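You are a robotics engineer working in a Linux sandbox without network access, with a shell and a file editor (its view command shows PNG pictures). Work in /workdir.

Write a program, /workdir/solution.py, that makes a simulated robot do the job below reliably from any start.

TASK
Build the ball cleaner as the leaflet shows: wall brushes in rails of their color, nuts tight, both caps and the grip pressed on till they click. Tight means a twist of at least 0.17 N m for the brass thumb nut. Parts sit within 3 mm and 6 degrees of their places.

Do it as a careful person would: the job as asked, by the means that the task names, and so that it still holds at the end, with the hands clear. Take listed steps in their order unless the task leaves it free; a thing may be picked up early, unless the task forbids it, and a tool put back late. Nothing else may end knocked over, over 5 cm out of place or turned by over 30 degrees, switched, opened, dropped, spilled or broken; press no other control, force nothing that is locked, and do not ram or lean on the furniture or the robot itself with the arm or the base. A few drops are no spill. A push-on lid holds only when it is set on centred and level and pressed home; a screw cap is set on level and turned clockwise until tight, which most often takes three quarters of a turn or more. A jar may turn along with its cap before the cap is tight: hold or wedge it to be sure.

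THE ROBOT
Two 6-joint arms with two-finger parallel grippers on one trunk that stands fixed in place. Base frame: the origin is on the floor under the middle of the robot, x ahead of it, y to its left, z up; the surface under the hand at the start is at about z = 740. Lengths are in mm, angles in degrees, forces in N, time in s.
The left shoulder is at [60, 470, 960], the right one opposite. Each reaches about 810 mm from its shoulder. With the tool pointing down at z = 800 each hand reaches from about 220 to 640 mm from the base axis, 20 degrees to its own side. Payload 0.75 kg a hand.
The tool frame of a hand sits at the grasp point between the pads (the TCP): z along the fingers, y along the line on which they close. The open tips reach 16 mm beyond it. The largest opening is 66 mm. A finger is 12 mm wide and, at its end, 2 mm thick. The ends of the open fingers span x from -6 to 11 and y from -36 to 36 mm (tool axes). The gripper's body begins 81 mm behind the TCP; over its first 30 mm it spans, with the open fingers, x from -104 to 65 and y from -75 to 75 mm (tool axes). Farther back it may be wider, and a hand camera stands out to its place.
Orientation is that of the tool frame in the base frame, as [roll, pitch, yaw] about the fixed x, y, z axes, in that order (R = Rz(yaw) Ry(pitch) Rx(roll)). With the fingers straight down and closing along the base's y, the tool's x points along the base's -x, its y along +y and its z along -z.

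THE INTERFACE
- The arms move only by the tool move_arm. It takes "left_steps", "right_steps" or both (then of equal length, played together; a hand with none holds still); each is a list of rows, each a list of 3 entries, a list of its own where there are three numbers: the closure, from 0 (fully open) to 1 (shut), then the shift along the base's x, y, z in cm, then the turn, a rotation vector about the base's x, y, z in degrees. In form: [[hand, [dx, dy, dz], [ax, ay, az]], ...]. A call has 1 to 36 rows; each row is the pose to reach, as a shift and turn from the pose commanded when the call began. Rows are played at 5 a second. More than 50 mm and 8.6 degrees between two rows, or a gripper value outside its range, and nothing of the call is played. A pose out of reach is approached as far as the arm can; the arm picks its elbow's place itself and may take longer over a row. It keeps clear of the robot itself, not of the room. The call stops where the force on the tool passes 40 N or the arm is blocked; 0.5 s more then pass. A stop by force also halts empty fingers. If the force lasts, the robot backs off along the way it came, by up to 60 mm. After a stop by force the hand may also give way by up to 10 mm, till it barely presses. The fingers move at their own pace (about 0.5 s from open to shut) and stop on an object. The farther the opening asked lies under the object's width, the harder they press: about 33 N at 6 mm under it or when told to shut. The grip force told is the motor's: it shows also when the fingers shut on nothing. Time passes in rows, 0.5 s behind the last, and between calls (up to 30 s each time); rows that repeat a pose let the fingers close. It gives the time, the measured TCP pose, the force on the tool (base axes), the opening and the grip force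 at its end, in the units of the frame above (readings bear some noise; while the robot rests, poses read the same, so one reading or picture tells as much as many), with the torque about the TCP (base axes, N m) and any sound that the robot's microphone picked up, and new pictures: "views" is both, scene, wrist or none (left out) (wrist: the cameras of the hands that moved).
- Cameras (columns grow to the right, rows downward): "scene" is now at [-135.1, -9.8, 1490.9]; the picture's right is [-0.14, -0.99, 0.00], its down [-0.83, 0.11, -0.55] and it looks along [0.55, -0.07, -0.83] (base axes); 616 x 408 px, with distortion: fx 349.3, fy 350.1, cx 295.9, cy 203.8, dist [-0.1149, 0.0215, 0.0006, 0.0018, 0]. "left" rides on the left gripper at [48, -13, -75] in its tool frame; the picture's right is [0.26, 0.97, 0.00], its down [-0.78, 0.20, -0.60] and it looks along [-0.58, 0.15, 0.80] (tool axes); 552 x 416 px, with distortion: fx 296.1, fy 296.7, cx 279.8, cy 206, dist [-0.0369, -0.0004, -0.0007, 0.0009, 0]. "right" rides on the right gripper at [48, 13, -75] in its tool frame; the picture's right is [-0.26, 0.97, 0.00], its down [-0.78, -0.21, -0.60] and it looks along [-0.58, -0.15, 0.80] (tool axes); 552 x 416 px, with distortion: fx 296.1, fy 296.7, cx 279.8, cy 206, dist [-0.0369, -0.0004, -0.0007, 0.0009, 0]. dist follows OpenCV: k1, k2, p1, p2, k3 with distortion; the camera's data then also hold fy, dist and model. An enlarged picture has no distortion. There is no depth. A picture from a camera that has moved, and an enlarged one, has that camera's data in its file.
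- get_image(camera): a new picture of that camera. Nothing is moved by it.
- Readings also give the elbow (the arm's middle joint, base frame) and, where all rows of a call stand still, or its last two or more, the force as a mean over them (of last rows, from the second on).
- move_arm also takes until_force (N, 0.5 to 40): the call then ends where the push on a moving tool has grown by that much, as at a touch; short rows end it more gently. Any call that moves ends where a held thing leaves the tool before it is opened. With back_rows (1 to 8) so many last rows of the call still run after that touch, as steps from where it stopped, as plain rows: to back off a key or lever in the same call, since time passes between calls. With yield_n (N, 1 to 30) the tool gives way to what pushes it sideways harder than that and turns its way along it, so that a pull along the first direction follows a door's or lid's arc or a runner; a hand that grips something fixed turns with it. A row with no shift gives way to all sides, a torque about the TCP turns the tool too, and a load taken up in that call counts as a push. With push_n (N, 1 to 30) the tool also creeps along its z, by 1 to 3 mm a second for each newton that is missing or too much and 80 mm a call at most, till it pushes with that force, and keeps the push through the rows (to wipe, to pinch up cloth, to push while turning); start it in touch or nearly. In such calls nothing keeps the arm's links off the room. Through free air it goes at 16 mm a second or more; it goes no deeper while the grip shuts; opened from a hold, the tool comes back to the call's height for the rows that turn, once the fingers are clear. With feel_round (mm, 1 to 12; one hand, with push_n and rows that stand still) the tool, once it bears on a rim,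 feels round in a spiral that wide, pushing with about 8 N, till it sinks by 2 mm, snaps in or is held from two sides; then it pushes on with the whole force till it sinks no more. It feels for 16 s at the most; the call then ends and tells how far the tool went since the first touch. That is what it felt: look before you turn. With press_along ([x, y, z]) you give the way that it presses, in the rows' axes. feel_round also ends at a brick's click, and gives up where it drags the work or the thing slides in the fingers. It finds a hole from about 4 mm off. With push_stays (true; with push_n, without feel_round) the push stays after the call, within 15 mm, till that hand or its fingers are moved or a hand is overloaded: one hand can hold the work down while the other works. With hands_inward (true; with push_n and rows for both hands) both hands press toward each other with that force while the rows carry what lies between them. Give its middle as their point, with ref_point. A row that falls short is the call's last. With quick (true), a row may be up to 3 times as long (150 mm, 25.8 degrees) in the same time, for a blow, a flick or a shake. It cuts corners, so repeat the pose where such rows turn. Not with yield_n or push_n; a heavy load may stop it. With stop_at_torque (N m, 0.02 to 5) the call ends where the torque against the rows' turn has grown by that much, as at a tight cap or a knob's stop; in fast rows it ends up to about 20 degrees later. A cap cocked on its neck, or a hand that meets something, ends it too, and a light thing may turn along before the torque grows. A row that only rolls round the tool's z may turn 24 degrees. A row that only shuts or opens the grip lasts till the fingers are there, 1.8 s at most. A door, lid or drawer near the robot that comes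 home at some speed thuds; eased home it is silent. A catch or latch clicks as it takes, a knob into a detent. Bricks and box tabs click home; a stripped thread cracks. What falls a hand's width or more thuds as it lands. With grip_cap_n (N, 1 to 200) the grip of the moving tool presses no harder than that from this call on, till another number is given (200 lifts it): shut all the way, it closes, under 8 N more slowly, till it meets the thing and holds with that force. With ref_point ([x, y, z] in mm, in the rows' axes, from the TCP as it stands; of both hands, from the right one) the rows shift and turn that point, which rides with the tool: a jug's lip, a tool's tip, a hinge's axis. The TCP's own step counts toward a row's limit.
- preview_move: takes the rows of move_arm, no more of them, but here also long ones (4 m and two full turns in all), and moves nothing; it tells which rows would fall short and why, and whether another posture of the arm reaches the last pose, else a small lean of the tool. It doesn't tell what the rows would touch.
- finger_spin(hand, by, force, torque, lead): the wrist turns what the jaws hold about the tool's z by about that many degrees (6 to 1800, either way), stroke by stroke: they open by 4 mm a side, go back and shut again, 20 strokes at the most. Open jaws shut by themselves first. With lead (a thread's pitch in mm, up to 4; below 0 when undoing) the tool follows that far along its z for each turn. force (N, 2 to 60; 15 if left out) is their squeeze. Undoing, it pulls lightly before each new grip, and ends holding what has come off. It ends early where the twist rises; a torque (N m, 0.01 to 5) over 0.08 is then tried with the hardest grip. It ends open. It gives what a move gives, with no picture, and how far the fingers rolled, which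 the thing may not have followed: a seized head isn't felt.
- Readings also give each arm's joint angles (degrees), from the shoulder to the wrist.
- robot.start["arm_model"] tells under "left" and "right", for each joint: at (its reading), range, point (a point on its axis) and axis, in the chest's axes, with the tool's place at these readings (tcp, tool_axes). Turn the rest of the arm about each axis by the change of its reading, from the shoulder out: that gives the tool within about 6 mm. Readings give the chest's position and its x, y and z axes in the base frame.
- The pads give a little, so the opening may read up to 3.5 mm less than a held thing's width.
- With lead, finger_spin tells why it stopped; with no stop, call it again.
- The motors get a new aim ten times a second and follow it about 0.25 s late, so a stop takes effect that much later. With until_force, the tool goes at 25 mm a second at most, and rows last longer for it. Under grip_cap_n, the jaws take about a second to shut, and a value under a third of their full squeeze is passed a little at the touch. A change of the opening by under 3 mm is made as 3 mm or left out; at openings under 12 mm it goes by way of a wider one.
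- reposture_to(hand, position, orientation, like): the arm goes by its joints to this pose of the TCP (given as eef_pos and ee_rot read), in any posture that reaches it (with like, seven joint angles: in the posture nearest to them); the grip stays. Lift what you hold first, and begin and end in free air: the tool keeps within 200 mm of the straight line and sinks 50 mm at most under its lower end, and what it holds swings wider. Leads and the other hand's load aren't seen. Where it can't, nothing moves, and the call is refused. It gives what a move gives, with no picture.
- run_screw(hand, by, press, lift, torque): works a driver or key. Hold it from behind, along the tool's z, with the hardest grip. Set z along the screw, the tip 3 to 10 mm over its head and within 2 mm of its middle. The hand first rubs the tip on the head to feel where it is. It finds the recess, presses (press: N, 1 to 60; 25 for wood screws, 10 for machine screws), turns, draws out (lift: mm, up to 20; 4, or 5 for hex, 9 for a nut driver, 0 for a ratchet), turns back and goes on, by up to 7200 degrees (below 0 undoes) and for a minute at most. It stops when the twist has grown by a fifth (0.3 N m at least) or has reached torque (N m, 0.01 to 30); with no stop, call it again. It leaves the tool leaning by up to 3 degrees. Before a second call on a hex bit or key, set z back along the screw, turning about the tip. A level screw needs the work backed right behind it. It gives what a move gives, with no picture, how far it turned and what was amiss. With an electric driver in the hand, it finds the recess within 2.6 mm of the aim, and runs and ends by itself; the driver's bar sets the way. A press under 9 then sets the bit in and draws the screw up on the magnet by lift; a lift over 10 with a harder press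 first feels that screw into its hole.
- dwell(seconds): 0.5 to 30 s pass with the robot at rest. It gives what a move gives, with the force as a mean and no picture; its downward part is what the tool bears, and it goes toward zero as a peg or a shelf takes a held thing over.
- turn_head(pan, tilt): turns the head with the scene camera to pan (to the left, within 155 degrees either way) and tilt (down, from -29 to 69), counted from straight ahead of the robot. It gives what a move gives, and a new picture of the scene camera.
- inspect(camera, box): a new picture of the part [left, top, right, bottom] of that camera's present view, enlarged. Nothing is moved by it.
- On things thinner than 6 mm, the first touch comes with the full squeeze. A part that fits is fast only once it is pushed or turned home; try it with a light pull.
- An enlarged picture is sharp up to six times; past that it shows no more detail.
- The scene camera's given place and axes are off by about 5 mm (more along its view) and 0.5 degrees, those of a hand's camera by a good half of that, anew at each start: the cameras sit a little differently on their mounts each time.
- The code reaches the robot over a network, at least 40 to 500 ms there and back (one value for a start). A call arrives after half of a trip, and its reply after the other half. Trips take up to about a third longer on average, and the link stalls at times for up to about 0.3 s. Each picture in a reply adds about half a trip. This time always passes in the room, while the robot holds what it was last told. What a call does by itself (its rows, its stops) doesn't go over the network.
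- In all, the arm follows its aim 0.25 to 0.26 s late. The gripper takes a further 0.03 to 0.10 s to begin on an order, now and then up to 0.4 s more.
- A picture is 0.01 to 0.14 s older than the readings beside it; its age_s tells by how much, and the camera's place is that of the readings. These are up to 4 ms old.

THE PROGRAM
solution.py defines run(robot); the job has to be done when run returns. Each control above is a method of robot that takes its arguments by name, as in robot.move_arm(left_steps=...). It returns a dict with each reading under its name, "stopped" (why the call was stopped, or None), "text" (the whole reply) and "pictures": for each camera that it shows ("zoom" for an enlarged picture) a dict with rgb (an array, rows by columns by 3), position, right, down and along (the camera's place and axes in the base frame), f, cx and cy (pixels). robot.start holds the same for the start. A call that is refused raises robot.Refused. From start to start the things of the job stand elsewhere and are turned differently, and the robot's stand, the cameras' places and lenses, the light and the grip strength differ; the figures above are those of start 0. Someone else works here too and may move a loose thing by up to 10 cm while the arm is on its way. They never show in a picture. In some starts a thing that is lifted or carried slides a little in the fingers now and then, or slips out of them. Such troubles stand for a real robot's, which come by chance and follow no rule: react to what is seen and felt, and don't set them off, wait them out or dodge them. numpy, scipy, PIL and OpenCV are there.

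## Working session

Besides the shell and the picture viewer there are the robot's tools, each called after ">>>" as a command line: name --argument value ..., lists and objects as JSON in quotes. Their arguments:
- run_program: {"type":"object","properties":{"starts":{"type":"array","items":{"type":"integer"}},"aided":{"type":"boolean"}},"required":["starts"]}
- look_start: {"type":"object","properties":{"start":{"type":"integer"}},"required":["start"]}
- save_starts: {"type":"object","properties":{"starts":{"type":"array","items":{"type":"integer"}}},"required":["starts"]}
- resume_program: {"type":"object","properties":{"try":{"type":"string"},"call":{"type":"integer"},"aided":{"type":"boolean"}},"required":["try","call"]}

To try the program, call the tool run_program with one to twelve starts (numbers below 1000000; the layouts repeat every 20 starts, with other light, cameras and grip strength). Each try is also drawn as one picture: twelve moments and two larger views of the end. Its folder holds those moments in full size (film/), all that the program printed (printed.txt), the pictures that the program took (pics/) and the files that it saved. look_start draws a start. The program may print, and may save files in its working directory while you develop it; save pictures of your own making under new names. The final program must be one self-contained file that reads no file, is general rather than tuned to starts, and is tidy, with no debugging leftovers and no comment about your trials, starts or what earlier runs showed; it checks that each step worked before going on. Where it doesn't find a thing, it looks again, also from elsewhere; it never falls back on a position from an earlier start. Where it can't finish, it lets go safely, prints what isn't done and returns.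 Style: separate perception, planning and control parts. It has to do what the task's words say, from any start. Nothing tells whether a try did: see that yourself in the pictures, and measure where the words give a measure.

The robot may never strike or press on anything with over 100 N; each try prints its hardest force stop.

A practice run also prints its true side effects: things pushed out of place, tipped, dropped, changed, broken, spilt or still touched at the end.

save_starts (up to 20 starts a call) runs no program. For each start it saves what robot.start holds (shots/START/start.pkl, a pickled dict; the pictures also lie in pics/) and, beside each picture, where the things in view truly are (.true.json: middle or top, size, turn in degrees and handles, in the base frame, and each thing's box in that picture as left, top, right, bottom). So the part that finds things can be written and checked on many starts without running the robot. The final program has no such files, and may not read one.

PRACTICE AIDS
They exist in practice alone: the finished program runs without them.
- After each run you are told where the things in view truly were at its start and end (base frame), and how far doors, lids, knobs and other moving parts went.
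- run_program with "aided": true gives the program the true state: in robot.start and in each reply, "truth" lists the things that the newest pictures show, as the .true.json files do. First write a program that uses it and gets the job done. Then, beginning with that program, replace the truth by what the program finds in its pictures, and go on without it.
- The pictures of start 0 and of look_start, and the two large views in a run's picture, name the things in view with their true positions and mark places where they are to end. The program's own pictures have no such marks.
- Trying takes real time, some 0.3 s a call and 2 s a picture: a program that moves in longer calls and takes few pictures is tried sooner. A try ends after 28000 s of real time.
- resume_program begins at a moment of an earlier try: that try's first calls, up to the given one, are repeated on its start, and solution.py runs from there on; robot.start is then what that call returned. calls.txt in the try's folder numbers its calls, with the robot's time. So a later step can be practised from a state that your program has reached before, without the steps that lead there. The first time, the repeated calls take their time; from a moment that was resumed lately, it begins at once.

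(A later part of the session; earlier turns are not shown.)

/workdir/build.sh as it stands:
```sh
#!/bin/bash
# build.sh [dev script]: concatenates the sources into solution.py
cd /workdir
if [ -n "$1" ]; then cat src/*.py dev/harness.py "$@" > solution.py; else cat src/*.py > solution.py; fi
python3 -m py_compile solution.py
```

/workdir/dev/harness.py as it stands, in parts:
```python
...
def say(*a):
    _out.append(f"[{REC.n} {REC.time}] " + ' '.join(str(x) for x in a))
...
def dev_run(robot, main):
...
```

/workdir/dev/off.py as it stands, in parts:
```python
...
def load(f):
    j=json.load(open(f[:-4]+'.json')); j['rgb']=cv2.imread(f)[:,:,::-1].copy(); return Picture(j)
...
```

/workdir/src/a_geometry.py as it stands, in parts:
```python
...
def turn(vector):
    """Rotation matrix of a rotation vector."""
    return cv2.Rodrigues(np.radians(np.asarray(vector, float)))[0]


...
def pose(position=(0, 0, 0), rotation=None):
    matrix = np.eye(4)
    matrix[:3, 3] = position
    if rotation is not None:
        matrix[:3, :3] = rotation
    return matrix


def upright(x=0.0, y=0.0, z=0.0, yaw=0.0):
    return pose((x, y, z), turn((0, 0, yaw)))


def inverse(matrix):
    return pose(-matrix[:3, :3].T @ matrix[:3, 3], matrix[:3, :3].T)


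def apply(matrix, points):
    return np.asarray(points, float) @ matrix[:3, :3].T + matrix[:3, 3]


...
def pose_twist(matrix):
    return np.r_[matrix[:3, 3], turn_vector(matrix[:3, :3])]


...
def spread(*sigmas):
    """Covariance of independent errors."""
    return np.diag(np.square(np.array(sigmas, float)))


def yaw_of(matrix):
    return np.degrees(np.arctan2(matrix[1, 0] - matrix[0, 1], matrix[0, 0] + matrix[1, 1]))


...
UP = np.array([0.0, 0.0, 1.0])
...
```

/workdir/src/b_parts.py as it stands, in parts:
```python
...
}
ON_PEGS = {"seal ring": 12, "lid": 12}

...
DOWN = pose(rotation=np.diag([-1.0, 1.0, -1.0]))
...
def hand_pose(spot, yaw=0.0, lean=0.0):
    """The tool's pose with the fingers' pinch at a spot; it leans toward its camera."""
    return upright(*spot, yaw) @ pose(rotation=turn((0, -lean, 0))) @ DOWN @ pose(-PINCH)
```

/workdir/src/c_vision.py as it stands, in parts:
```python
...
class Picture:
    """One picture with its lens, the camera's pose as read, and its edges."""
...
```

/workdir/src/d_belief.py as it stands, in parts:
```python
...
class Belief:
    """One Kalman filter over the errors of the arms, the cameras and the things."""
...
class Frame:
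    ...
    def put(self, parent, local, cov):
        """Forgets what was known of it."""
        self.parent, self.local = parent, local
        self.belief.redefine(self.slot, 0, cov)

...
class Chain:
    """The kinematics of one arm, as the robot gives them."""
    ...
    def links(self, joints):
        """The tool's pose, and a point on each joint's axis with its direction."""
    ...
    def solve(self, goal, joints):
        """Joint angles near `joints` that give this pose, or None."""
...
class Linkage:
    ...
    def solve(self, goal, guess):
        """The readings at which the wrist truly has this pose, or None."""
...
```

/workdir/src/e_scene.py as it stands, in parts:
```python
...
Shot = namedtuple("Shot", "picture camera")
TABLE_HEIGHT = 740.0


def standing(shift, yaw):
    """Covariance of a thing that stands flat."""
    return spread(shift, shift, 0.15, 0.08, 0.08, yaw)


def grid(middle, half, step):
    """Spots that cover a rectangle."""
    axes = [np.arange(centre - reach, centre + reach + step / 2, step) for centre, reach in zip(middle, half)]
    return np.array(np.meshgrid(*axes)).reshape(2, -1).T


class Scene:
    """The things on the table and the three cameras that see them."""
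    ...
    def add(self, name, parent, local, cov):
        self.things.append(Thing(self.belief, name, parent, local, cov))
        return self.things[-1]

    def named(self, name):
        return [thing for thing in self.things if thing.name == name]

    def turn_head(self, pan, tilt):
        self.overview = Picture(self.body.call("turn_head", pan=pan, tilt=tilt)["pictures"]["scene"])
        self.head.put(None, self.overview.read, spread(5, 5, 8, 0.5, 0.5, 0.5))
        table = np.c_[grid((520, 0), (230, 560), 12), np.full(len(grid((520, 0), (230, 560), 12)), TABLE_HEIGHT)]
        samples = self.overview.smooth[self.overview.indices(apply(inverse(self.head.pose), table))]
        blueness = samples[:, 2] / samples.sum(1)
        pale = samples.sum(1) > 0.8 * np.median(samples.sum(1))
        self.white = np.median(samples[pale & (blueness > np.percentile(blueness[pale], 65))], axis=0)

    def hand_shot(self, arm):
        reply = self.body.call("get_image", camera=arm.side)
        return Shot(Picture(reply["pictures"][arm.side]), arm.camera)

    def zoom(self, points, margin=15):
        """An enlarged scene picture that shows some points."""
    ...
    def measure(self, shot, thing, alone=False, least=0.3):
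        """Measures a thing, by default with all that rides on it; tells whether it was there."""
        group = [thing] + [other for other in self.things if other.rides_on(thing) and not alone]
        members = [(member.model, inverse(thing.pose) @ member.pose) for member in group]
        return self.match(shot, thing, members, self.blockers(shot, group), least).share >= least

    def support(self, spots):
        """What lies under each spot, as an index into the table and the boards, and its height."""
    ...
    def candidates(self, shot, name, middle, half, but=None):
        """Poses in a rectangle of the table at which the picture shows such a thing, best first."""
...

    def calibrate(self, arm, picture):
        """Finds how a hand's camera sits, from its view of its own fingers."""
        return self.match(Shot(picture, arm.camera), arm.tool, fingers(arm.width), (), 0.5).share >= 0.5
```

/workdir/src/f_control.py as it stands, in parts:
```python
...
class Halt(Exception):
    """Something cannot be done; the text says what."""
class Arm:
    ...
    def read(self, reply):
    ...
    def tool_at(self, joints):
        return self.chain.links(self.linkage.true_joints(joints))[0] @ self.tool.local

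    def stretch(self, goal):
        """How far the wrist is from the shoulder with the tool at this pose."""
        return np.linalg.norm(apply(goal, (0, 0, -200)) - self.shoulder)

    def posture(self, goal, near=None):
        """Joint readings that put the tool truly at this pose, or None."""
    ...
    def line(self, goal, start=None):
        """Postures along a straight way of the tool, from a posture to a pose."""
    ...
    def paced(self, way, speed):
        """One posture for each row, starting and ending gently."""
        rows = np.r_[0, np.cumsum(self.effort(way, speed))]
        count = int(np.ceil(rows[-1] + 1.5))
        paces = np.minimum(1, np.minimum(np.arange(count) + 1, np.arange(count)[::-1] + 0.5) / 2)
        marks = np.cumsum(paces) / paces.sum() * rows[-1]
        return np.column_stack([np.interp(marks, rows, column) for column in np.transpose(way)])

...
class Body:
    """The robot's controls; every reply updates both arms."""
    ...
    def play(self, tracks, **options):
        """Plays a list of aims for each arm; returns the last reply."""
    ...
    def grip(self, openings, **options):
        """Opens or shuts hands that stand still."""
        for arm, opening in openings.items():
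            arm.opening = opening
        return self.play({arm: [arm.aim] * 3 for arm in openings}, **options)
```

```bash
cd /workdir; python3 - <<'EOF'
p='/workdir/src/e_scene.py'; s=open(p).read()
s=s.replace('''        table = np.c_[grid((520, 0), (230, 560), 12), np.full(len(grid((520, 0), (230, 560), 12)), TABLE_HEIGHT)]
''','''        table = np.insert(grid(*TABLE_AREA, 12), 2, TABLE_HEIGHT, axis=1)
''').replace('TABLE_HEIGHT = 740.0\n','TABLE_HEIGHT = 740.0\nTABLE_AREA = ((500, 0), (250, 560))\n')
s=s.replace('''    def calibrate(self''','''    def rest(self, thing, found):
        """Takes a thing to stand where it was found, on the table or on a board."""
        index, heights = self.support(found[None, :2, 3]) if thing.name not in ("board", "tub") else ([0], None)
        parent = ([self.table] + self.named("board"))[index[0]]
        local = inverse(parent.pose) @ found
        height = parent.model.high[2] if index[0] else 0
        cov = standing(12, 4 if thing.period else 0.01)
        if thing.name in ON_PEGS:
            height, cov = max(height, local[2, 3]), cov + spread(0, 0, 4, 0.3, 0.3, 0)
        thing.put(parent, upright(*local[:2, 3], height, yaw_of(local) if thing.period else 0), cov)

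    def discover(self, shot, name, area, count):
        """Adds things of a kind that a picture shows in an area, until there are so many."""
        if len(self.named(name)) >= count:
            return
        for _, colour, share, found in self.candidates(shot, name, *area):
            apart = all(np.linalg.norm((found - other.pose)[:2, 3]) > 20 for other in self.named(name))
            if colour > 0.5 and share > 0.5 and apart and len(self.named(name)) < count:
                thing = self.add(name, self.table, np.eye(4), np.eye(6))
                self.rest(thing, found)
                self.measure(shot, thing)

    def survey(self):
        """Finds the boards, the tub and the parts; tells which are still missing."""
        whole = Shot(self.overview, self.head)
        self.discover(whole, "board", TABLE_AREA, 2)
        self.discover(whole, "tub", TABLE_AREA, 1)
        for base in self.named("tub") + self.named("board"):
            corners = base.corners
            shot = self.zoom(np.vstack([corners, corners + 50 * UP]), 5)
            self.measure(shot, base)
            if base.name == "board":
                for name, count in KIT.items():
                    self.discover(shot, name, (base.pose[:2, 3], np.ptp(corners, axis=0)[:2] / 2), count)
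        return [name for name, count in {"tub": 1, **KIT}.items() if len(self.named(name)) < count]

    def calibrate(self''',1)
open(p,'w').write(s)
p='/workdir/src/b_parts.py'; s=open(p).read()
s=s.replace('ON_PEGS = {','''KIT = {"lid": 1, "seal ring": 1, "floor brush": 1, "rotor": 1, "red wall brush": 2, "blue wall brush": 2,
       "port cap": 1, "crank": 1, "grip": 1, "bushing": 1, "nut": 3, "shaft cap": 1}
ON_PEGS = {''',1)
open(p,'w').write(s)
EOF
cat > src/g_skills.py <<'EOF'
# =============================================================================
# Control: moves that are guided by pictures
# =============================================================================


def lifted(goal, height):
    return pose((0, 0, height)) @ goal


class Skills:
    """Carrying, taking and setting down, on top of the arms and the scene."""

    def __init__(self, body, scene):
        self.body, self.scene = body, scene

    def held(self, arm):
        return next((thing for thing in self.scene.things if thing.parent is arm.tool), None)

    def outline(self, arm):
        """Points of the fingertips and of what they hold, in the tool's frame."""
        tips = np.array([(3, side * (arm.width / 2 + 3), 17) for side in (-1, 1)])
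        part = self.held(arm)
        return tips if part is None else np.vstack([tips, apply(inverse(arm.tool.pose), part.corners)])

    def raised(self, arm, goal, lowest):
        """A pose over `goal` with all of the hand's load above a height, drawn in to stay in reach."""
        goal = lifted(goal, max(0, lowest - apply(goal, self.outline(arm))[:, 2].min()))
        while arm.stretch(goal) > arm.REACH:
            inward = (arm.shoulder - apply(goal, (0, 0, -200))) * (1, 1, 0)
            goal = pose(3 * inward / np.linalg.norm(inward)) @ goal
        return goal

    def route(self, arm, goal):
        """Postures that take the hand up, over all that stands on its way, and down to a pose."""
        end = arm.posture(goal)
        if end is None:
            raise Halt(f"the {arm.side} arm cannot reach {goal[:3, 3].round()}")
        swept = np.vstack([apply(arm.tool_at(joints), self.outline(arm))
                           for joints in np.linspace(arm.joints, end, 20)])
        top = self.scene.table.pose[2, 3]
        for thing in self.scene.things:
            corners = thing.corners
            near = np.all((swept > corners.min(0) - 45)[:, :2] & (swept < corners.max(0) + 45)[:, :2], axis=1)
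            if near.any() and thing.parent is not arm.tool:
                top = max(top, corners[:, 2].max())
        rise = arm.line(self.raised(arm, arm.tool.pose, top + 22))
        sink = arm.line(self.raised(arm, goal, top + 22), end)[::-1]
        return rise + list(np.linspace(rise[-1], sink[0], 16)[1:-1]) + sink

    def travel(self, arm, goal):
        self.check(self.body.follow({arm: self.route(arm, goal)}))

    def check(self, reply):
        if reply["stopped"]:
            raise Halt(f"a move was stopped: {reply['stopped']}")

    def miss(self, arm, goal):
        """How far the fingertips or what they hold are from where a tool pose would put them."""
        points = self.outline(arm)
        return apply(goal, points) - apply(arm.tool.pose, points)

    def settle(self, arm, goal, within=1.0, tries=4, speed=12):
        """Goes straight to a pose and trims until the hand is level with it within some mm."""
        for _ in range(tries):
            miss = self.miss(arm, goal) * (1, 1, 0.5)
            if np.linalg.norm(miss, axis=1).max() < within:
                return
            self.check(self.body.follow({arm: arm.line(goal)}, speed))

    def look(self, arm, *things):
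        """Measures things with a hand's camera: first with what they stand on, then each alone."""
        shot, seen = self.scene.hand_shot(arm), []
        for thing in things:
            if isinstance(thing.parent, Thing):
                self.scene.measure(shot, thing.parent)
            seen.append(self.scene.measure(shot, thing))
        return all(seen)

    def park(self, *arms):
        goals = {arm: hand_pose((340, arm.sign * 540, 960)) for arm in arms}
        self.check(self.body.follow({arm: self.route(arm, goal) for arm, goal in goals.items()}))


EOF
cat > dev/x2.py <<'EOF'
_follow = Body.follow
def follow(self, ways, speed=32, free=True, **o):
    q0 = {a: a.joints for a in ways}
    r = _follow(self, ways, speed, free, **o)
    for a, w in ways.items():
        say(f"move {a.side} dq {(w[-1]-q0[a]).round(1)} err {(a.joints - w[-1]).round(2)} mm {(a.tool.pose - a.tool_at(w[-1]))[:3,3].round(1)} F {a.force}")
    return r
Body.follow = follow
def main(robot):
    belief = Belief(); body = Body(robot, belief); scene = Scene(body, belief); sk = Skills(body, scene)
    for arm in body.arms: scene.calibrate(arm, Picture(robot.start['pictures'][arm.side]))
    sk.park(*body.arms)
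    scene.turn_head(0, 46)
    say('missing', scene.survey())
    for t in scene.things: say(t.name, t.pose[:3, 3].round(1), round(yaw_of(t.pose), 1))
    tub = scene.named('tub')[0]; arm = body.left
    grasp = hand_pose((-74.5, 0, 68), -90, 15)
    arm.opening = 40
    sk.travel(arm, lifted(tub.pose @ grasp, 60)); sk.look(arm, tub)
    sk.settle(arm, lifted(tub.pose @ grasp, 25), 2); sk.look(arm, tub)
    sk.settle(arm, tub.pose @ grasp, 1.5)
    body.grip({arm: 0}); say('width', arm.width, arm.squeeze)
    goal = upright(330, -10, scene.table.pose[2, 3]) @ grasp
    body.follow({arm: arm.line(goal)}, 14, free=False)
    for i in range(3):
        lag = arm.aim - arm.joints
        way = arm.paced(arm.line(goal), 10)
        r = body.play({arm: [q + lag for q in way]}); say('drag', (arm.tool.pose - goal)[:3, 3], arm.force, lag)
    body.play({arm: list(np.linspace(arm.aim, arm.joints, 4))}); say('relax', (arm.tool.pose - goal)[:3, 3], arm.force)
    body.grip({arm: 40})
    tub.put(scene.table, upright(*(arm.tool.pose @ inverse(grasp))[:2, 3], 0, 0), standing(10, 8))
    sk.settle(arm, lifted(arm.tool.pose, 40), 5); sk.look(arm, tub); say('tub', tub.pose[:3, 3], yaw_of(tub.pose))
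    arm.opening = 66
    for arm in body.arms:
        s = arm.sign
        for (x, y, z, yaw, lean) in ((0,0,140,0,0),(0,0,140,0,25),(0,0,200,-60*s,0),(30,0,140,-60*s,20),(0,0,140,-130*s,0),(0,0,140,-200*s,0),(0,20*s,140,-200*s,20),(0,0,140,-100*s,0),(0,0,140,60*s,0),(0,30*s,140,60*s,20),(0,0,140,0,0),(0,0,100,0,0),(8,0,100,0,0),(0,0,100,0,0),(0,8,100,0,0),(0,0,100,0,0)):
            g = tub.pose @ hand_pose((x, y, z), yaw, lean)
            try:
                if z > 100: sk.travel(arm, g)
                else: sk.settle(arm, g, 0.5)
            except Halt as e: say(e); continue
            sk.look(arm, tub)
        say(arm.side, arm.linkage.errors.round(2), pose_twist(arm.tool.local))
        sk.park(arm)
    scene.measure(scene.zoom(tub.corners), tub)
def run(robot): dev_run(robot, main)
EOF
./build.sh dev/x2.py
```

```text
(no output)
```

>>> run_program --starts '[0,2]'

```text
start 0: the program ran to its end; ended at 189 s after 110 calls; force stops 0; side effects: none; picture: runs/008_start0/film.png
truly, at the start (base frame, mm): ball cleaner tub middle [515.0, 11.0, 791.0], turned -94.0 degrees; round floor brush middle [605.0, 362.0, 761.0], turned -90.0 degrees; red wall brush middle [460.0, 185.0, 779.0], turned -90.0 degrees; red wall brush middle [600.0, 185.0, 779.0], turned -90.0 degrees; blue wall brush middle [530.0, 185.0, 779.0], turned -90.0 degrees; blue wall brush middle [670.0, 185.0, 779.0], turned -90.0 degrees; paddle rotor middle [473.0, 291.0, 793.0], turned -30.0 degrees; seal ring middle [615.0, 362.0, 763.0], turned -90.0 degrees; teal bushing middle [472.0, 405.0, 758.0], turned -90.0 degrees; ball cleaner lid middle [615.0, -342.0, 769.0], turned -90.0 degrees; crank arm middle [465.0, -275.0, 767.0], turned -90.0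 degrees; brass thumb nut middle [675.0, -155.0, 757.0], turned -90.0 degrees; brass thumb nut middle [610.0, -155.0, 757.0], turned -90.0 degrees; brass thumb nut middle [545.0, -155.0, 757.0], turned -90.0 degrees; green port cap middle [472.0, -168.0, 755.0], turned -90.0 degrees; black shaft cap middle [530.0, -218.0, 757.0], turned -90.0 degrees
truly, at the end (base frame, mm): ball cleaner tub middle [312.0, -13.0, 791.0], turned -84.0 degrees; round floor brush middle [605.0, 362.0, 761.0], turned -90.0 degrees; red wall brush middle [460.0, 185.0, 779.0], turned -90.0 degrees; red wall brush middle [600.0, 185.0, 779.0], turned -90.0 degrees; blue wall brush middle [530.0, 185.0, 779.0], turned -90.0 degrees; blue wall brush middle [670.0, 185.0, 779.0], turned -90.0 degrees; paddle rotor middle [473.0, 291.0, 793.0], turned -30.0 degrees; seal ring middle [615.0, 362.0, 763.0], turned -90.0 degrees; teal bushing middle [472.0, 405.0, 758.0], turned -90.0 degrees; ball cleaner lid middle [615.0, -342.0, 769.0], turned -90.0 degrees; crank arm middle [465.0, -275.0, 767.0], turned -90.0 degrees; brass thumb nut middle [675.0, -155.0, 757.0], turned -90.0 degrees; brass thumb nut middle [610.0, -155.0, 757.0], turned -90.0 degrees; brass thumb nut middle [545.0, -155.0, 757.0], turned -90.0 degrees; green port cap middle [472.0, -168.0, 755.0], turned -90.0 degrees; black shaft cap middle [530.0, -218.0, 757.0], turned -90.0 degrees

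start 2: the program ran to its end; ended at 156 s after 106 calls; force stops 0; side effects: none; picture: runs/008_start2/film.png
truly, at the start (base frame, mm): ball cleaner tub middle [500.0, -2.0, 791.0], turned -90.0 degrees; round floor brush middle [589.0, 373.0, 761.0], turned -89.0 degrees; red wall brush middle [448.0, 192.0, 779.0], turned -89.0 degrees; red wall brush middle [588.0, 196.0, 779.0], turned -89.0 degrees; blue wall brush middle [518.0, 194.0, 779.0], turned -89.0 degrees; blue wall brush middle [658.0, 198.0, 779.0], turned -89.0 degrees; paddle rotor middle [459.0, 299.0, 793.0], turned -29.0 degrees; seal ring middle [599.0, 373.0, 763.0], turned -89.0 degrees; teal bushing middle [455.0, 412.0, 758.0], turned -89.0 degrees; ball cleaner lid middle [615.0, -342.0, 769.0], turned -90.0 degrees; crank arm middle [465.0, -275.0, 767.0], turned -90.0 degrees; brass thumb nut middle [675.0, -155.0, 757.0], turned -90.0 degrees; brass thumb nut middle [610.0, -155.0, 757.0], turned -90.0 degrees; brass thumb nut middle [545.0, -155.0, 757.0], turned -90.0 degrees; green port cap middle [472.0, -168.0, 755.0], turned -90.0 degrees; black shaft cap middle [530.0, -218.0, 757.0], turned -90.0 degrees
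truly, at the end (base frame, mm): ball cleaner tub middle [316.0, -3.0, 791.0], turned -82.0 degrees; round floor brush middle [589.0, 373.0, 761.0], turned -89.0 degrees; red wall brush middle [448.0, 192.0, 779.0], turned -89.0 degrees; red wall brush middle [588.0, 196.0, 779.0], turned -89.0 degrees; blue wall brush middle [518.0, 194.0, 779.0], turned -89.0 degrees; blue wall brush middle [658.0, 198.0, 779.0], turned -89.0 degrees; paddle rotor middle [459.0, 299.0, 793.0], turned -29.0 degrees; seal ring middle [599.0, 373.0, 763.0], turned -89.0 degrees; teal bushing middle [455.0, 412.0, 758.0], turned -89.0 degrees; ball cleaner lid middle [615.0, -342.0, 769.0], turned -90.0 degrees; crank arm middle [465.0, -275.0, 767.0], turned -90.0 degrees; brass thumb nut middle [675.0, -155.0, 757.0], turned -90.0 degrees; brass thumb nut middle [610.0, -155.0, 757.0], turned -90.0 degrees; brass thumb nut middle [545.0, -155.0, 757.0], turned -90.0 degrees; green port cap middle [472.0, -168.0, 755.0], turned -90.0 degrees; black shaft cap middle [530.0, -218.0, 757.0], turned -90.0 degrees
```

```bash
cd /workdir; cut -c1-190 runs/008_start0/say.txt | grep -v "fit scene" | head -110
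```

```text
[0 0.0]   fit left fingers+ share 0.88 n 130 twist [-2.4 -3.2 -0.9 -0.1  0.2  0.6] sd [0.1 0.1 0.2 0.2 0.1 0.1] 
[0 0.0]   fit right fingers+ share 0.96 n 130 twist [-2.1  2.6  3.5  0.   0.2 -0.1] sd [0.1 0.1 0.2 0.2 0.1 0.1] 
[1 4.1] move left dq [-57.6 -30.3  38.9  -0.1  -9.9 -57.5] err [-0.28 -0.39 -0.66  0.78  1.35 -0.71] mm [-1.1 -1.5  5.3] F [6.1 1.2 0.8]
[1 4.1] move right dq [-65.7 -25.9  45.6  -0.1 -21.  -65.4] err [-0.66 -0.61 -0.28  0.78  1.19 -0.79] mm [-2.9 -0.   4.5] F [ 5.1 -1.  -0.1]
[5 5.6] missing []
[5 5.6] board [ 565.6 -274.3  739.5] -179.6
[5 5.6] board [562.1 308.6 739.4] 0.4
[5 5.6] tub [505.9  17.6 739.5] -3.3
[5 5.6] lid [ 598.2 -335.   765. ] 0.4
[5 5.6] port cap [ 467.4 -162.8  748.5] -179.6
[5 5.6] crank [ 460.2 -240.   748.5] 0.4
[5 5.6] grip [ 466.5 -385.8  748.4] -179.6
[5 5.6] nut [ 540.4 -149.1  748.5] -179.6
[5 5.6] nut [ 605.9 -148.7  748.5] -179.6
[5 5.6] nut [ 671.1 -148.2  748.5] -179.6
[5 5.6] shaft cap [ 525.7 -212.5  748.5] -179.6
[5 5.6] seal ring [597.2 370.6 760.6] 0.5
[5 5.6] floor brush [597.4 370.8 748.5] 0.4
[5 5.6] rotor [470.  307.7 748.3] 60.4
[5 5.6] red wall brush [458.3 192.1 748.3] 1.2
[5 5.6] red wall brush [599.2 193.3 748.4] 2.1
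[5 5.6] blue wall brush [669.4 193.7 748.4] 2.3
[5 5.6] blue wall brush [528.9 192.6 748.3] 1.8
[5 5.6] bushing [463.3 413.  748.4] 0.4
[6 29.3] move left dq [ 60.8  54.6 -60.2  10.9  -4.7 -35.5] err [-0.39  0.99  0.41  1.04 -0.18 -0.66] mm [ -1.1   2.2 -11.6] F [-6.3  7.2  0.5]
[7 29.3]   fit left tub share 0.71 n 479 twist [ 9.  -9.9  2.3 -0.5 -1.   0.9] sd [0.1 0.2 0.2 0.1 0.1 0.1] 
[8 31.5] move left dq [ 0.8  2.9 -1.  -1.2 -4.5  1.2] err [-0.19 -0.05  0.11 -0.15  0.1   0.02] mm [ 1.2  2.1 -0.2] F [-2.9  4.2  1.5]
[9 32.7] move left dq [ 0.2  0.  -0.1  0.2 -0.1 -0. ] err [ 0.05  0.05 -0.04  0.02 -0.13 -0.  ] mm [-0.  -0.7 -0.2] F [-2.3  3.9  0.9]
[10 32.7]   fit left tub share 0.69 n 487 twist [ 0.1 -0.6 -0.2 -0.1 -0.1 -0.1] sd [0.1 0.2 0.1 0.1 0.1 0.1] 
[11 35.0] move left dq [-0.   1.9  1.5  0.4 -3.2 -0.9] err [-0.06 -0.18  0.88  0.43 -0.22 -0.59] mm [-2.6  1.9 -2.7] F [ 1.8 -1.6  1.4]
[12 36.2] move left dq [ 0.1  0.2 -0.9 -0.4  0.2  0.6] err [-0.05  0.12 -0.76 -0.27  0.69  0.39] mm [ 1.5 -0.1  2.4] F [-7.9  8.3  1.6]
[13 37.4] move left dq [ 0.  -0.1  0.8  0.3 -0.7 -0.4] err [ 0.04  0.23 -0.11 -0.16 -0.2   0.19] mm [ 0.5 -0.3 -1.8] F [ 8.  -9.2 -2.3]
[14 39.1] width 8.7 32.5
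[15 42.9] move left dq [ 18.7 -15.1  28.5  -3.5 -16.9  21.6] err [-4.62 -0.15  0.29 -2.35 -0.14  0.65] mm [42.3 21.2 -0.7] F [13.6 -3.9 -3.4]
[16 45.1] drag [0.92 4.39 0.01] [ 9.3  2.9 -2.2] [ 4.87 -0.6   0.21  2.15 -0.01 -0.35]
[17 46.4] drag [-20.03  -4.78   0.8 ] [ 3.7  5.5 -6.8] [ 4.97 -0.23 -0.34  2.91 -0.3  -1.29]
[18 48.0] drag [-23.6   -6.51   0.8 ] [-2.9 10.6 -4.3] [ 2.83  0.2  -0.95  2.5  -0.35 -1.42]
[19 49.7] relax [-24.05  -6.47   0.28] [ 1.5 -7.4 -4.9]
[21 53.1] move left dq [-0.  -3.9 -1.9 -0.8  5.7  1.1] err [ 0.01 -0.44 -0.02 -1.15  0.15  0.38] mm [2.8 0.9 3.6] F [ 0.6 -0.2 -4.2]
[22 53.1]   fit left tub share 0.72 n 541 twist [-1.1  7.7 -0.5 -0.1  0.1  5.8] sd [0.1 0.2 0.2 0.1 0.1 0.1] 
[22 53.1] tub [305.37 -10.57 739.32] 5.59236962905114
[23 58.0] move left dq [ -5.6  12.2 -28.6  -6.6  29.5  96.8] err [ 0.87  1.86 -3.34 -1.74  3.11  0.76] mm [-1.3 -2.3 -0.2] F [-6.3 10.6 -0.5]
[24 58.0]   fit left tub share 0.74 n 550 twist [-0.  -2.5 -0.4 -0.3 -0.  -0.1] sd [0.2 0.1 0.2 0.2 0.2 0.1] 
[25 60.5] move left dq [  8.5  -6.8  15.9 -24.5 -14.7  17.3] err [-0.07  0.19 -0.12  0.16  0.06 -0.43] mm [ 0.2  0.1 -1.4] F [  3.6 -10.6  -1.1]
[26 60.5]   fit left tub share 0.73 n 626 twist [-0.2  0.4 -0.2  0.   0.  -0.1] sd [0.2 0.1 0.1 0.1 0.1 0.1] 
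[27 64.1] move left dq [ -8.9   4.3 -23.   26.   22.6 -77.5] err [-0.52  1.41 -2.82  1.38  2.19  0.19] mm [ 0.8 -1.3  1.4] F [-5.6 12.2 -3.2]
[28 64.1]   fit left tub share 0.77 n 585 twist [ 1.5 -1.   0.1 -0.1 -0.3  0.2] sd [0.2 0.1 0.2 0.1 0.2 0.1] 
[29 66.6] move left dq [ -1.5 -12.5  36.2  -4.4 -44.6  -0.7] err [-0.12 -0.05  0.19  0.28  0.13 -0.73] mm [-0.3  1.4 -0.8] F [ 4.6 -8.5 -1.3]
[30 66.6]   fit left tub share 0.76 n 539 twist [-0.3  0.8 -0.4  0.2 -0.   0.1] sd [0.1 0.2 0.2 0.1 0.1 0.1] 
[31 70.4] move left dq [  2.7  12.  -23.7   2.3  31.5 -68. ] err [-0.68  0.95 -1.99  2.08  1.98 -0.31] mm [-0.4 -0.9  1.4] F [-5.6  9.7 -0.9]
[32 70.4]   fit left tub share 0.79 n 608 twist [ 1.2 -0.9 -0.  -0.1 -0.1  0.2] sd [0.1 0.1 0.1 0.1 0.1 0.1] 
[33 74.3] move left dq [  0.6  -2.    4.   -2.2  -3.3 -69.6] err [-0.55  1.31 -1.93  1.48  2.07 -1.05] mm [-0.1  0.3 -2.4] F [  5.6 -12.1  -0.4]
[34 74.3]   fit left tub share 0.77 n 542 twist [-0.2  0.2 -0.2 -0.   0.2 -0.2] sd [0.2 0.1 0.1 0.2 0.2 0.1] 
[35 76.8] move left dq [ -5.7   8.6 -14.3  12.3  19.   -4.8] err [-0.1  -0.29 -0.08  0.29  0.03  0.29] mm [ 0.3 -0.5  3.2] F [-7.7  9.6 -1.5]
[36 76.8]   fit left tub share 0.74 n 592 twist [ 0.2 -0.2 -0.2 -0.1  0.   0.2] sd [0.2 0.1 0.2 0.1 0.2 0.1] 
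[37 81.4] move left dq [  6.1  -8.2  13.8 -13.8 -19.7 105.2] err [ 0.73  2.25 -3.39 -1.94  3.72  0.32] mm [-0.7  1.  -3.6] F [  6.5 -12.3   0.3]
[38 81.4]   fit left tub share 0.74 n 540 twist [-0.2 -0.2  0.1  0.  -0.  -0.1] sd [0.1 0.1 0.1 0.1 0.1 0.1] 
[40 88.7] move left dq [ -1.1  -3.8   6.2   2.   -5.2 159.1] err [ 0.37  2.96 -6.44 -0.8   7.21  0.73] mm [-1.1  0.6  5.6] F [-2.3  3.  -1.3]
[41 88.7]   fit left tub share 0.77 n 556 twist [ 0.3 -0.7  0.  -0.1  0.  -0.1] sd [0.1 0.2 0.2 0.2 0.2 0.1] 
[42 91.0] move left dq [  4.3   2.6  -1.7 -13.7   8.9   4.3] err [-0.09  0.41 -0.58 -0.13 -0.15 -0.27] mm [ 2.1 -1.6 -1.1] F [-4.2 11.3 -0.5]
[43 91.0]   fit left tub share 0.74 n 504 twist [-0.2 -0.2  0.  -0.   0.1  0.1] sd [0.1 0.2 0.2 0.1 0.2 0.1] 
[44 94.6] move left dq [ -4.7  -5.    6.8  14.8 -15.  -64.9] err [-0.45  0.88 -0.93  1.41  1.28 -0.2 ] mm [-1.3  1.  -3.4] F [ 3.6 -9.3 -0.5]
[45 94.6]   fit left tub share 0.75 n 559 twist [ 0.2  0.  -0.4  0.1 -0.1  0. ] sd [0.1 0.1 0.1 0.1 0.1 0.1] 
[46 97.1] move left dq [ 0.5  1.4  4.6 -1.5 -7.2  0.3] err [-0.05 -0.22  0.06  0.    0.23 -0.26] mm [0.1 0.8 1.8] F [ 1.2 -0.3  2.7]
[47 98.3] move left dq [ 0.1  0.2 -0.1  0.  -0.2  0.3] err [-0.01  0.03 -0.19 -0.09 -0.14 -0.1 ] mm [ 1.  -1.   0.6] F [-4.5  9.9 -0.8]
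[48 99.5] move left dq [ 0.  -0.   0.2  0.1  0.1  0.1] err [ 0.01  0.04  0.46 -0.04  0.2   0.22] mm [-1.4  2.7 -2.7] F [ 2.8 -5.4 -2.5]
[49 100.8] move left dq [-0.  -0.  -0.5  0.  -0.2 -0.2] err [ 0.03 -0.03 -0.22 -0.01 -0.55  0.01] mm [ 1.2 -2.8  1.4] F [ 0.8  0.4 -2.6]
[50 100.8]   fit left tub share 0.74 n 498 twist [-0.3 -0.1 -0.1  0.  -0.1 -0.1] sd [0.1 0.1 0.1 0.1 0.1 0.1] 
[51 102.8] move left dq [-0.8  0.7 -1.1 -0.   1.2 -0.8] err [ 0.16 -0.44  0.52 -0.01 -0.15  0.03] mm [-1.9  0.3  1.6] F [-4.7  5.5  0.8]
[52 104.1] move left dq [-0.2  0.4 -0.5  0.   0.2 -0. ] err [-0.06  0.05 -0.12  0.02  0.21 -0.1 ] mm [0.3 0.5 0.1] F [-4.7  9.5  0.3]
[53 105.3] move left dq [ 0.1 -0.1  0.1 -0.  -0.2  0.1] err [-0.08  0.19 -0.02  0.02 -0.02 -0.12] mm [ 0.5  0.5 -1.7] F [ 4.6 -7.7 -2.2]
[54 106.5] move left dq [ 0.1 -0.2  0.  -0.   0.   0.1] err [ 0.03  0.19 -0.14  0.01  0.1   0.09] mm [-0.3 -0.1 -1.1] F [ 4.7 -6.1 -2.2]
[55 106.5]   fit left tub share 0.73 n 512 twist [ 0.  -0.1  0.1  0.  -0.   0.1] sd [0.1 0.1 0.1 0.1 0.1 0.1] 
[56 108.6] move left dq [ 0.8 -0.9  1.5 -0.  -0.7  0.8] err [ 0.06 -0.21  0.16 -0.1  -0.15 -0.02] mm [-0.1 -0.2  1.1] F [  5.8 -10.   -1.2]
[57 109.9] move left dq [-0.1  0.2 -0.2  0.1  0.1  0. ] err [ 0.03 -0.12 -0.28  0.    0.24 -0.17] mm [ 0.  -0.8  2.5] F [-5.   7.7  0.1]
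[58 111.1] move left dq [-0.   0.1  0.3 -0.  -0.2  0.2] err [ 0.01  0.1   0.41 -0.05 -0.26 -0.07] mm [-0.6  1.2 -3. ] F [ 0.7 -2.5  0.9]
[59 112.3] move left dq [-0.  -0.1 -0.4  0.   0.3  0.1] err [ 0.02  0.06 -0.62  0.22  0.38  0.15] mm [-0.1 -1.8  2.5] F [ 1.5 -3.1 -2.8]
[60 112.3]   fit left tub share 0.72 n 507 twist [-0.2  0.4  0.2  0.1  0.1 -0.1] sd [0.1 0.1 0.1 0.1 0.1 0.1] 
[61 114.4] move left dq [-0.3 -1.8  3.8 -0.2 -1.8 -0.6] err [-0.04 -0.14  0.65 -0.3  -0.53 -0.26] mm [ 0.7  1.7 -1.9] F [  5.3 -10.7  -1.8]
[62 115.8] move left dq [ 0.   0.1 -0.7  0.3  0.5  0.3] err [ 0.04 -0.05 -0.24  0.14  0.23  0.28] mm [-0.5 -0.8  1.7] F [-3.1  8.2  0.3]
[63 117.0] move left dq [-0.   0.   0.2 -0.1 -0.2 -0.3] err [ 0.    0.01  0.58 -0.15 -0.45 -0.17] mm [-0.2  1.5 -3. ] F [ 1.2 -2.1  1.5]
[64 118.2] move left dq [-0.  -0.  -0.6  0.2  0.4  0.2] err [ 0.03  0.1  -0.74  0.11  0.68  0.07] mm [-0.  -1.3  2.8] F [-1.1  2.5 -1.4]
[65 118.2]   fit left tub share 0.74 n 516 twist [-0.  -0.5 -0.1 -0.  -0.   0.1] sd [0.1 0.1 0.1 0.1 0.1 0.1] 
[66 120.3] move left dq [ 0.3  1.6 -2.5 -0.1  0.7  0.3] err [-0.08 -0.25  0.64 -0.09 -0.69 -0.04] mm [ 0.8  0.7 -0.9] F [-3.5  8.7 -0.1]
[67 121.5] move left dq [ 0.1  0.2 -0.6  0.1  0.7  0. ] err [ 0.07  0.05 -0.02 -0.11 -0.    0.23] mm [-0.3 -0.2 -0.4] F [-3.9  8.8  0.2]
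[68 121.5]   fit left tub share 0.73 n 510 twist [ 0.2 -0.1  0.2 -0.  -0.1  0. ] sd [0.1 0.1 0.1 0.1 0.1 0.1] 
[68 121.5] left [[-0.35 -0.09  0.29  0.34  1.62 -1.26]
 [ 0.   -0.13  0.13 -0.19 -0.44  0.  ]
 [-0.06 -0.01  0.02  0.07  0.05 -0.07]] [ 0.14 -0.13  0.14 -0.01 -0.11  0.05]
[69 127.6] move left dq [-76.5 -54.7  57.3  -0.1  -2.7 -82.2] err [ 0.05 -0.45 -1.8   1.35  2.91 -0.79] mm [ 0.  -4.9 11.4] F [5.2 0.5 0.3]
[70 132.7] move right dq [ 76.3  48.8 -52.5  -0.8   3.7  70.9] err [-0.03  0.91  0.27 -0.9  -0.08 -0.09] mm [ 1.8 -3.5 -9.6] F [-4.  -7.2  0.3]
[71 132.7]   fit right tub share 0.72 n 571 twist [ 13.9 -18.   -2.2  -4.1  -2.    0.7] sd [0.1 0.1 0.2 0.2 0.1 0.1] 
[72 135.3] move right dq [  9.1  -7.2  14.9 -29.5 -15.   21.6] err [-0.05 -0.08  0.43  0.06 -0.61 -0.4 ] mm [-0.3 -0.1 -1.5] F [ 3.9  8.5 -1.7]
[73 135.3]   fit right tub share 0.76 n 610 twist [ 0.8  1.6 -1.6  0.4 -0.1  0.2] sd [0.2 0.1 0.1 0.2 0.1 0.1] 
[74 139.0] move right dq [ -8.5   6.  -25.8  26.3  28.  -80.3] err [-0.36  1.53 -3.    1.27  2.42  0.42] mm [0.2 2.6 1.6] F [-6.1 -8.7 -2.3]
[75 139.0]   fit right tub share 0.80 n 584 twist [ 0.  -1.4 -0.1 -0.5 -0.1 -0.1] sd [0.2 0.2 0.2 0.2 0.2 0.1] 
[76 141.5] move right dq [ -3.1  -9.4  30.6   2.1 -41.6  -5.7] err [-0.14 -0.36  0.64  0.57  0.05 -0.79] mm [-1.8 -2.5 -0.4] F [ 4.1  7.5 -2.5]
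[77 141.5]   fit right tub share 0.75 n 522 twist [-2.1 -1.1 -0.5 -0.3  0.3  0.1] sd [0.1 0.2 0.2 0.2 0.2 0.1] 
[77 141.5] the right arm cannot reach [307.  -8. 891.]
[77 141.5] the right arm cannot reach [307. -11. 891.]
[77 141.5] the right arm cannot reach [313. -29. 891.]
[77 141.5] the right arm cannot reach [309.  -7. 891.]
[78 146.9] move right dq [  3.3   9.4 -18.8  -3.8  28.9 125.7] err [ 0.57  2.81 -5.06 -1.72  5.37  0.37] mm [1.3 0.8 0.4] F [-3.8 -8.7 -0.7]
[79 146.9]   fit right tub share 0.75 n 517 twist [ 1.1 -0.2  0.  -0.3 -0.2  0.1] sd [0.1 0.2 0.2 0.2 0.2 0.1] 
[80 149.4] move right dq [  4.7  -0.1   2.3 -15.8   5.1   7.4] err [-0.22 -0.05 -0.14  0.14  0.34 -0.59] mm [ 1.1 -1.3  1.1] F [ 2.8  3.7 -1.7]
[81 149.4]   fit right tub share 0.74 n 495 twist [ 0.6  0.   0.1  0.  -0.1  0. ] sd [0.1 0.2 0.2 0.1 0.1 0.1] 
[82 153.0] move right dq [ -4.9  -1.8   1.1  17.   -9.9 -67.1] err [-0.5   0.84 -0.73  1.86  1.4   0.04] mm [-2.8 -1.4 -3.9] F [-0.3  2.4 -2.1]
[83 153.0]   fit right tub share 0.73 n 551 twist [-0.  -0.7 -0.2 -0.1  0.1 -0.2] sd [0.1 0.1 0.2 0.1 0.1 0.1] 
[84 155.5] move right dq [ 0.4  1.7  4.1 -1.7 -7.2  0.1] err [-0.12 -0.35 -0.04  0.03 -0.25 -0.15] mm [1.7 1.  3.4] F [1.  0.5 1.1]
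[85 156.7] move right dq [ 0.1  0.3  0.  -0.   0.2  0.1] err [-0.03 -0.26  0.63 -0.02 -0.41 -0.09] mm [-0.4 -1.3 -0.7] F [-0.3  0.9  1.9]
```

```bash
cd /workdir; cat > dev/k1.py <<'EOF'
exec(open('dev/off.py').read())
from scipy.optimize import least_squares
def series(run,side):
    d=pickle.load(open(f'runs/{run}/log.pkl','rb')); st=d['start']
    ch=Chain(st['arm_model'][side],pose(st['chest position']))
    def rd(r):
        T=pose(r[side+'_eef_pos'],Rotation.from_euler('xyz',r[side+'_ee_rot'],True).as_matrix())
        return T,ch.solve(T,np.array(r[side+'_joint angles'])[Chain.JOINTS]),np.r_[r[side+'_force'],r[side+'_torque']]
    T0,q0,w0=rd(st); dp=np.zeros(3); dR=np.eye(3); out=[]
    for e in d['log']:
        rows=e['args'].get(side+'_steps')
        if rows:
            prev=[(dp+10*np.array(r[1]),turn(r[2])@dR) for r in rows[-3:]]
            dp,dR=prev[-1]; T,q,w=rd(e['reply']); out.append(dict(n=e['n'],dp=dp,dR=dR,prev=prev,T=T,q=q,w=w))
    return ch,T0,q0,out
if __name__=='__main__':
  for run,side in(('008_start0','left'),('008_start0','right'),('008_start2','left'),('008_start2','right')):
    ch,T0,q0,S=series(run,side); S=[s for s in S if not(side=='left' and 14<=s['n']<=20)]
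    def lever(q):
        tool,points,axes=ch.links(q); return -np.cross(axes,apply(tool,(0,0,-110))-points)[:,2]
    def tau(s):
        tool,points,axes=ch.links(s['q']); return np.cross(axes,tool[:3,3]-points)@s['w'][:3]/1000+axes@s['w'][3:]
    TAU=np.array([tau(s) for s in S]); LV=np.array([lever(s['q']) for s in S])/100
    def dq(x): return np.array([s['q']-ch.solve(pose(T0[:3,3]+x[:3]+s['dp'],s['dR']@turn(x[3:])@T0[:3,:3]),s['q']) for s in S])
    def res(x,show=False):
        D=dq(x); r=[]
        for j in range(6):
            A=np.c_[TAU[:,j],LV[:,j]] if j in(1,2,3,4) else TAU[:,j:j+1]
            c=np.linalg.lstsq(A,D[:,j],rcond=None)[0]; r.append(D[:,j]-A@c)
            if show: print('  J',j,'coef',c.round(3),'res',r[-1].std().round(2),'dq',D[:,j].min().round(2),D[:,j].max().round(2),'tau',TAU[:,j].min().round(2),TAU[:,j].max().round(2))
        return np.concatenate(r)
    x=least_squares(res,np.r_[0,0,8.,0,0,0],diff_step=None,x_scale=1,jac=lambda x:np.column_stack([(res(x+.3*e)-res(x-.3*e))/.6 for e in np.eye(6)]),max_nfev=4).x
    print(run,side,x,'cmd0 rot',Rotation.from_matrix(turn(x[3:])@T0[:3,:3]).as_euler('xyz',True)); res(x,True)
EOF
python3 dev/k1.py
```

```text
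008_start0 left [ 1.92 -0.91  9.81 -0.96 -1.05  0.04] cmd0 rot [-179.84    0.15  179.94]
  J 0 coef [0.27] res 0.23 dq -0.31 0.53 tau -0.76 1.21
  J 1 coef [-0.2   0.25] res 0.76 dq 0.28 2.41 tau -1.52 2.07
  J 2 coef [0.2  0.17] res 0.32 dq -0.55 1.57 tau -3.33 3.39
  J 3 coef [0.04 1.68] res 0.17 dq -0.45 0.72 tau -0.24 0.4
  J 4 coef [-0.06  1.43] res 0.26 dq -0.64 0.72 tau -2.66 2.62
  J 5 coef [4.86] res 0.18 dq -0.7 0.49 tau -0.13 0.1
008_start0 right [ 0.83  0.33  9.56  1.05 -0.96 -0.11] cmd0 rot [ 179.86    0.16 -179.8 ]
  J 0 coef [0.27] res 0.28 dq -0.42 0.51 tau -1.02 0.7
  J 1 coef [-0.42  0.27] res 0.72 dq 0.22 2.3 tau -1.03 1.39
  J 2 coef [0.19 0.21] res 0.25 dq -0.17 1.58 tau -2.8 2.81
  J 3 coef [-0.29  0.99] res 0.16 dq -0.34 0.51 tau -0.33 0.26
  J 4 coef [-0.06  1.34] res 0.25 dq -0.71 0.61 tau -2.33 2.03
  J 5 coef [4.63] res 0.2 dq -0.57 0.74 tau -0.11 0.11
008_start2 left [ 1.26 -1.02  7.7  -0.79 -0.92  0.07] cmd0 rot [179.99   0.02 179.87]
  J 0 coef [0.73] res 0.36 dq -4.84 0.43 tau -6.54 0.95
  J 1 coef [-0.21  0.23] res 0.65 dq 0.29 2.04 tau -1.87 1.97
  J 2 coef [0.16 0.19] res 0.26 dq -0.15 1.39 tau -3.04 3.51
  J 3 coef [0.8 1.2] res 0.14 dq -1.74 0.35 tau -1.7 0.27
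  J 4 coef [0.01 1.17] res 0.24 dq -0.52 0.6 tau -2.47 2.58
  J 5 coef [3.9] res 0.22 dq -0.52 0.6 tau -0.09 0.13
008_start2 right [ 1.27 -0.46  8.74  0.89 -0.87 -0.04] cmd0 rot [ 179.91    0.17 -179.83]
  J 0 coef [0.2] res 0.32 dq -0.38 0.5 tau -0.66 1.25
  J 1 coef [-0.32  0.27] res 0.75 dq 0.41 2.59 tau -1.83 2.12
  J 2 coef [0.23 0.14] res 0.25 dq -0.66 1.4 tau -3.34 3.29
  J 3 coef [0.22 2.39] res 0.17 dq -0.22 0.65 tau -0.31 0.32
  J 4 coef [-0.07  1.21] res 0.25 dq -0.42 0.68 tau -2.47 2.14
  J 5 coef [4.38] res 0.15 dq -0.51 0.43 tau -0.11 0.09
```

```bash
cd /workdir; cat > dev/k2.py <<'EOF'
__name__='x'; exec(open('dev/k1.py').read())
X={('008_start0','left'):[1.5,-1,9.5],('008_start0','right'):[1,.5,9.5],('008_start2','left'):[1.3,-1,8],('008_start2','right'):[1.3,0,8.7]}
for (run,side),x in X.items():
    ch,T0,q0,S=series(run,side); S=[s for s in S if not(side=='left' and 14<=s['n']<=21)]
    def lever(q):
        tool,points,axes=ch.links(q); return -np.cross(axes,apply(tool,(0,0,-110))-points)[:,2]
    def Jw(q):
        tool,points,axes=ch.links(q); return np.vstack([np.cross(axes,tool[:3,3]-points).T/1000,axes.T])
    cm=lambda dp,dR,q:ch.solve(pose(T0[:3,3]+x+dp,dR@DOWN[:3,:3]),q)
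    QC=np.array([cm(s['dp'],s['dR'],s['q']) for s in S]); Q=np.array([s['q'] for s in S]); D=Q-QC; LV=np.array([lever(q) for q in Q])/100
    W=np.array([s['w'] for s in S])
    for name,M in(('full',[np.linalg.inv(Jw(q).T)[:3] for q in Q]),('pinv',[np.linalg.pinv(Jw(q)[:3].T) for q in Q])):
        A=np.vstack([np.c_[m*d,(m*l)[:,[1,2,4]]] for m,d,l in zip(M,D,LV)]); b=W[:,:3].ravel(); c=np.linalg.lstsq(A,b,rcond=None)[0]
        print(run,side,name,c.round(2),'res',(b-A@c).reshape(-1,3).std(0))
    mv=np.diff(np.vstack([q0,Q]),axis=0); last=np.array([QC[i]-cm(*s['prev'][0],s['q']) for i,s in enumerate(S)])
    for j in range(6):
        ok=(np.abs(mv[:,j])>.3)&(np.sign(mv[:,j])==np.sign(last[:,j]))
        A=np.c_[-np.sign(mv[ok,j]),LV[ok,j] if j in(1,2,3,4) else np.ones(ok.sum())]; c=np.linalg.lstsq(A,D[ok,j],rcond=None)[0]
        print('   J',j,'band,sag',c.round(2),'res',(D[ok,j]-A@c).std().round(2),ok.sum(),end=';')
    print()
    if run[-1]=='0' and side=='left':
        for s,d,m in list(zip(S,D-LV*[0,.25,.18,1.3,1.3,0],mv))[22:48]: print(s['n'],'moved',m.round(1),'slack',(-d).round(2),s['w'][3:])
EOF
python3 dev/k2.py
```

```text
008_start0 left full [ 0.73  1.57  1.12  1.89 -2.14  0.11 -0.27 -0.1   4.07] res [1.57 2.23 1.9 ]
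008_start0 left pinv [    0.94     2.       7.56     1.65     6.21 -2001.85    -0.43    -1.27    -6.44] res [1.82 3.11 2.12]
   J 0 band,sag [0.28 0.02] res 0.07 17;   J 1 band,sag [0.71 0.23] res 0.28 20;   J 2 band,sag [0.5 0.2] res 0.4 31;   J 3 band,sag [0.16 0.2 ] res 0.15 20;   J 4 band,sag [0.14 0.8 ] res 0.36 31;   J 5 band,sag [ 0.28 -0.17] res 0.22 23;
49 moved [ 0.  -0.1 -0.7  0.  -0.7 -0.2] slack [ 0.01 -0.76 -0.44  0.23  0.21 -0.33] [-0.04 -0.07  0.06]
51 moved [-0.6  0.3 -0.6 -0.   1.  -0.8] slack [-0.38  1.03 -0.76  0.06  0.57 -0.37] [-0.04  0.05  0.1 ]
52 moved [-0.2  0.5 -0.6  0.   0.4 -0.1] slack [-0.31  0.98 -0.64  0.03  0.35  0.03] [-0.07 -0.01 -0.03]
53 moved [-0.   0.1  0.1  0.  -0.2 -0. ] slack [ 0.26 -0.66  0.29  0.02  0.11  0.35] [-0.04 -0.03 -0.07]
54 moved [ 0.1 -0.  -0.1 -0.   0.1  0.2] slack [ 0.24 -0.82 -0.12  0.03  0.18  0.26] [ 0.05  0.11 -0.06]
56 moved [ 0.8 -1.1  1.6 -0.1 -0.9  0.7] slack [ 0.21 -0.64  0.1   0.11  0.28  0.29] [ 0.06  0.07 -0.05]
57 moved [-0.   0.1 -0.4  0.1  0.4 -0.2] slack [-0.32  0.91 -0.5   0.21  0.29  0.18] [-0.03 -0.03 -0.03]
58 moved [-0.   0.2  0.7 -0.1 -0.5  0.1] slack [-0.33  0.74  0.18  0.06  0.21  0.38] [0.06 0.11 0.  ]
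59 moved [ 0.  -0.  -1.   0.3  0.6  0.2] slack [-0.1  -0.61 -0.51 -0.02  0.25  0.23] [ 0.07  0.06 -0.07]
61 moved [-0.4 -1.9  4.5 -0.5 -2.3 -0.8] slack [-0.31 -0.58 -0.07 -0.07  0.46 -0.14] [ 0.03 -0.03  0.03]
62 moved [ 0.1  0.1 -0.9  0.5  0.8  0.5] slack [ 0.16  0.94 -0.76  0.14  0.5   0.23] [-0.06 -0.07 -0.02]
63 moved [-0.   0.1  0.8 -0.3 -0.7 -0.4] slack [-0.31  0.86 -0.26 -0.07  0.62 -0.24] [0.09 0.1  0.1 ]
64 moved [ 0.   0.1 -1.3  0.3  1.1  0.2] slack [-0.08  0.18 -0.74  0.18  0.32  0.33] [ 0.06  0.02 -0.08]
66 moved [ 0.2  1.4 -1.8 -0.2  0.1  0.3] slack [ 0.28  1.25 -1.28 -0.13  0.96  0.35] [-0.11  0.   -0.05]
67 moved [ 0.2  0.3 -0.7 -0.   0.7  0.3] slack [ 0.2   1.21 -1.29  0.37  0.96  0.15] [-0.08 -0.05 -0.03]
69 moved [-76.5 -55.1  55.5   1.2   0.2 -83. ] slack [-0.27 -0.22  0.43 -0.04  0.01 -0.02] [0.04 0.07 0.05]
008_start0 right full [ 0.64  1.49  1.48  1.95 -2.34  0.25 -0.06 -0.19  4.04] res [1.2  1.72 1.36]
008_start0 right pinv [   0.73    1.75    7.6     0.89    5.52 -565.13   -0.45   -1.98   -2.51] res [1.6  2.49 1.66]
   J 0 band,sag [0.27 0.06] res 0.07 15;   J 1 band,sag [0.73 0.2 ] res 0.19 18;   J 2 band,sag [0.44 0.35] res 0.27 25;   J 3 band,sag [0.07 0.45] res 0.13 19;   J 4 band,sag [0.03 2.39] res 0.29 21;   J 5 band,sag [ 0.29 -0.15] res 0.2 16;
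008_start2 left full [ 0.68  1.87  1.37 -3.81 -2.26  0.53 -0.36 -0.27  1.91] res [1.43 1.87 1.29]
008_start2 left pinv [    1.14     1.51     8.43     1.78     6.32 -1670.32    -0.28    -1.7      0.75] res [1.73 2.89 1.84]
   J 0 band,sag [ 0.75 -0.38] res 1.28 19;   J 1 band,sag [0.69 0.22] res 0.17 23;   J 2 band,sag [0.41 0.22] res 0.22 29;   J 3 band,sag [0.03 1.81] res 0.39 27;   J 4 band,sag [0.07 0.51] res 0.23 26;   J 5 band,sag [ 0.34 -0.15] res 0.15 24;
008_start2 right full [ 0.68  1.46  1.21  2.69 -1.46 -0.26 -0.16 -0.13  3.17] res [1.24 2.35 1.21]
008_start2 right pinv [   0.75    1.5     7.04    3.4     5.47 1029.17   -0.43   -1.35   -5.31] res [1.29 2.29 1.68]
   J 0 band,sag [0.31 0.06] res 0.09 14;   J 1 band,sag [0.8  0.22] res 0.2 19;   J 2 band,sag [0.62 0.27] res 0.25 21;   J 3 band,sag [0.07 1.12] res 0.14 21;   J 4 band,sag [ 0.16 -0.9 ] res 0.28 22;   J 5 band,sag [ 0.22 -0.23] res 0.11 15;
```

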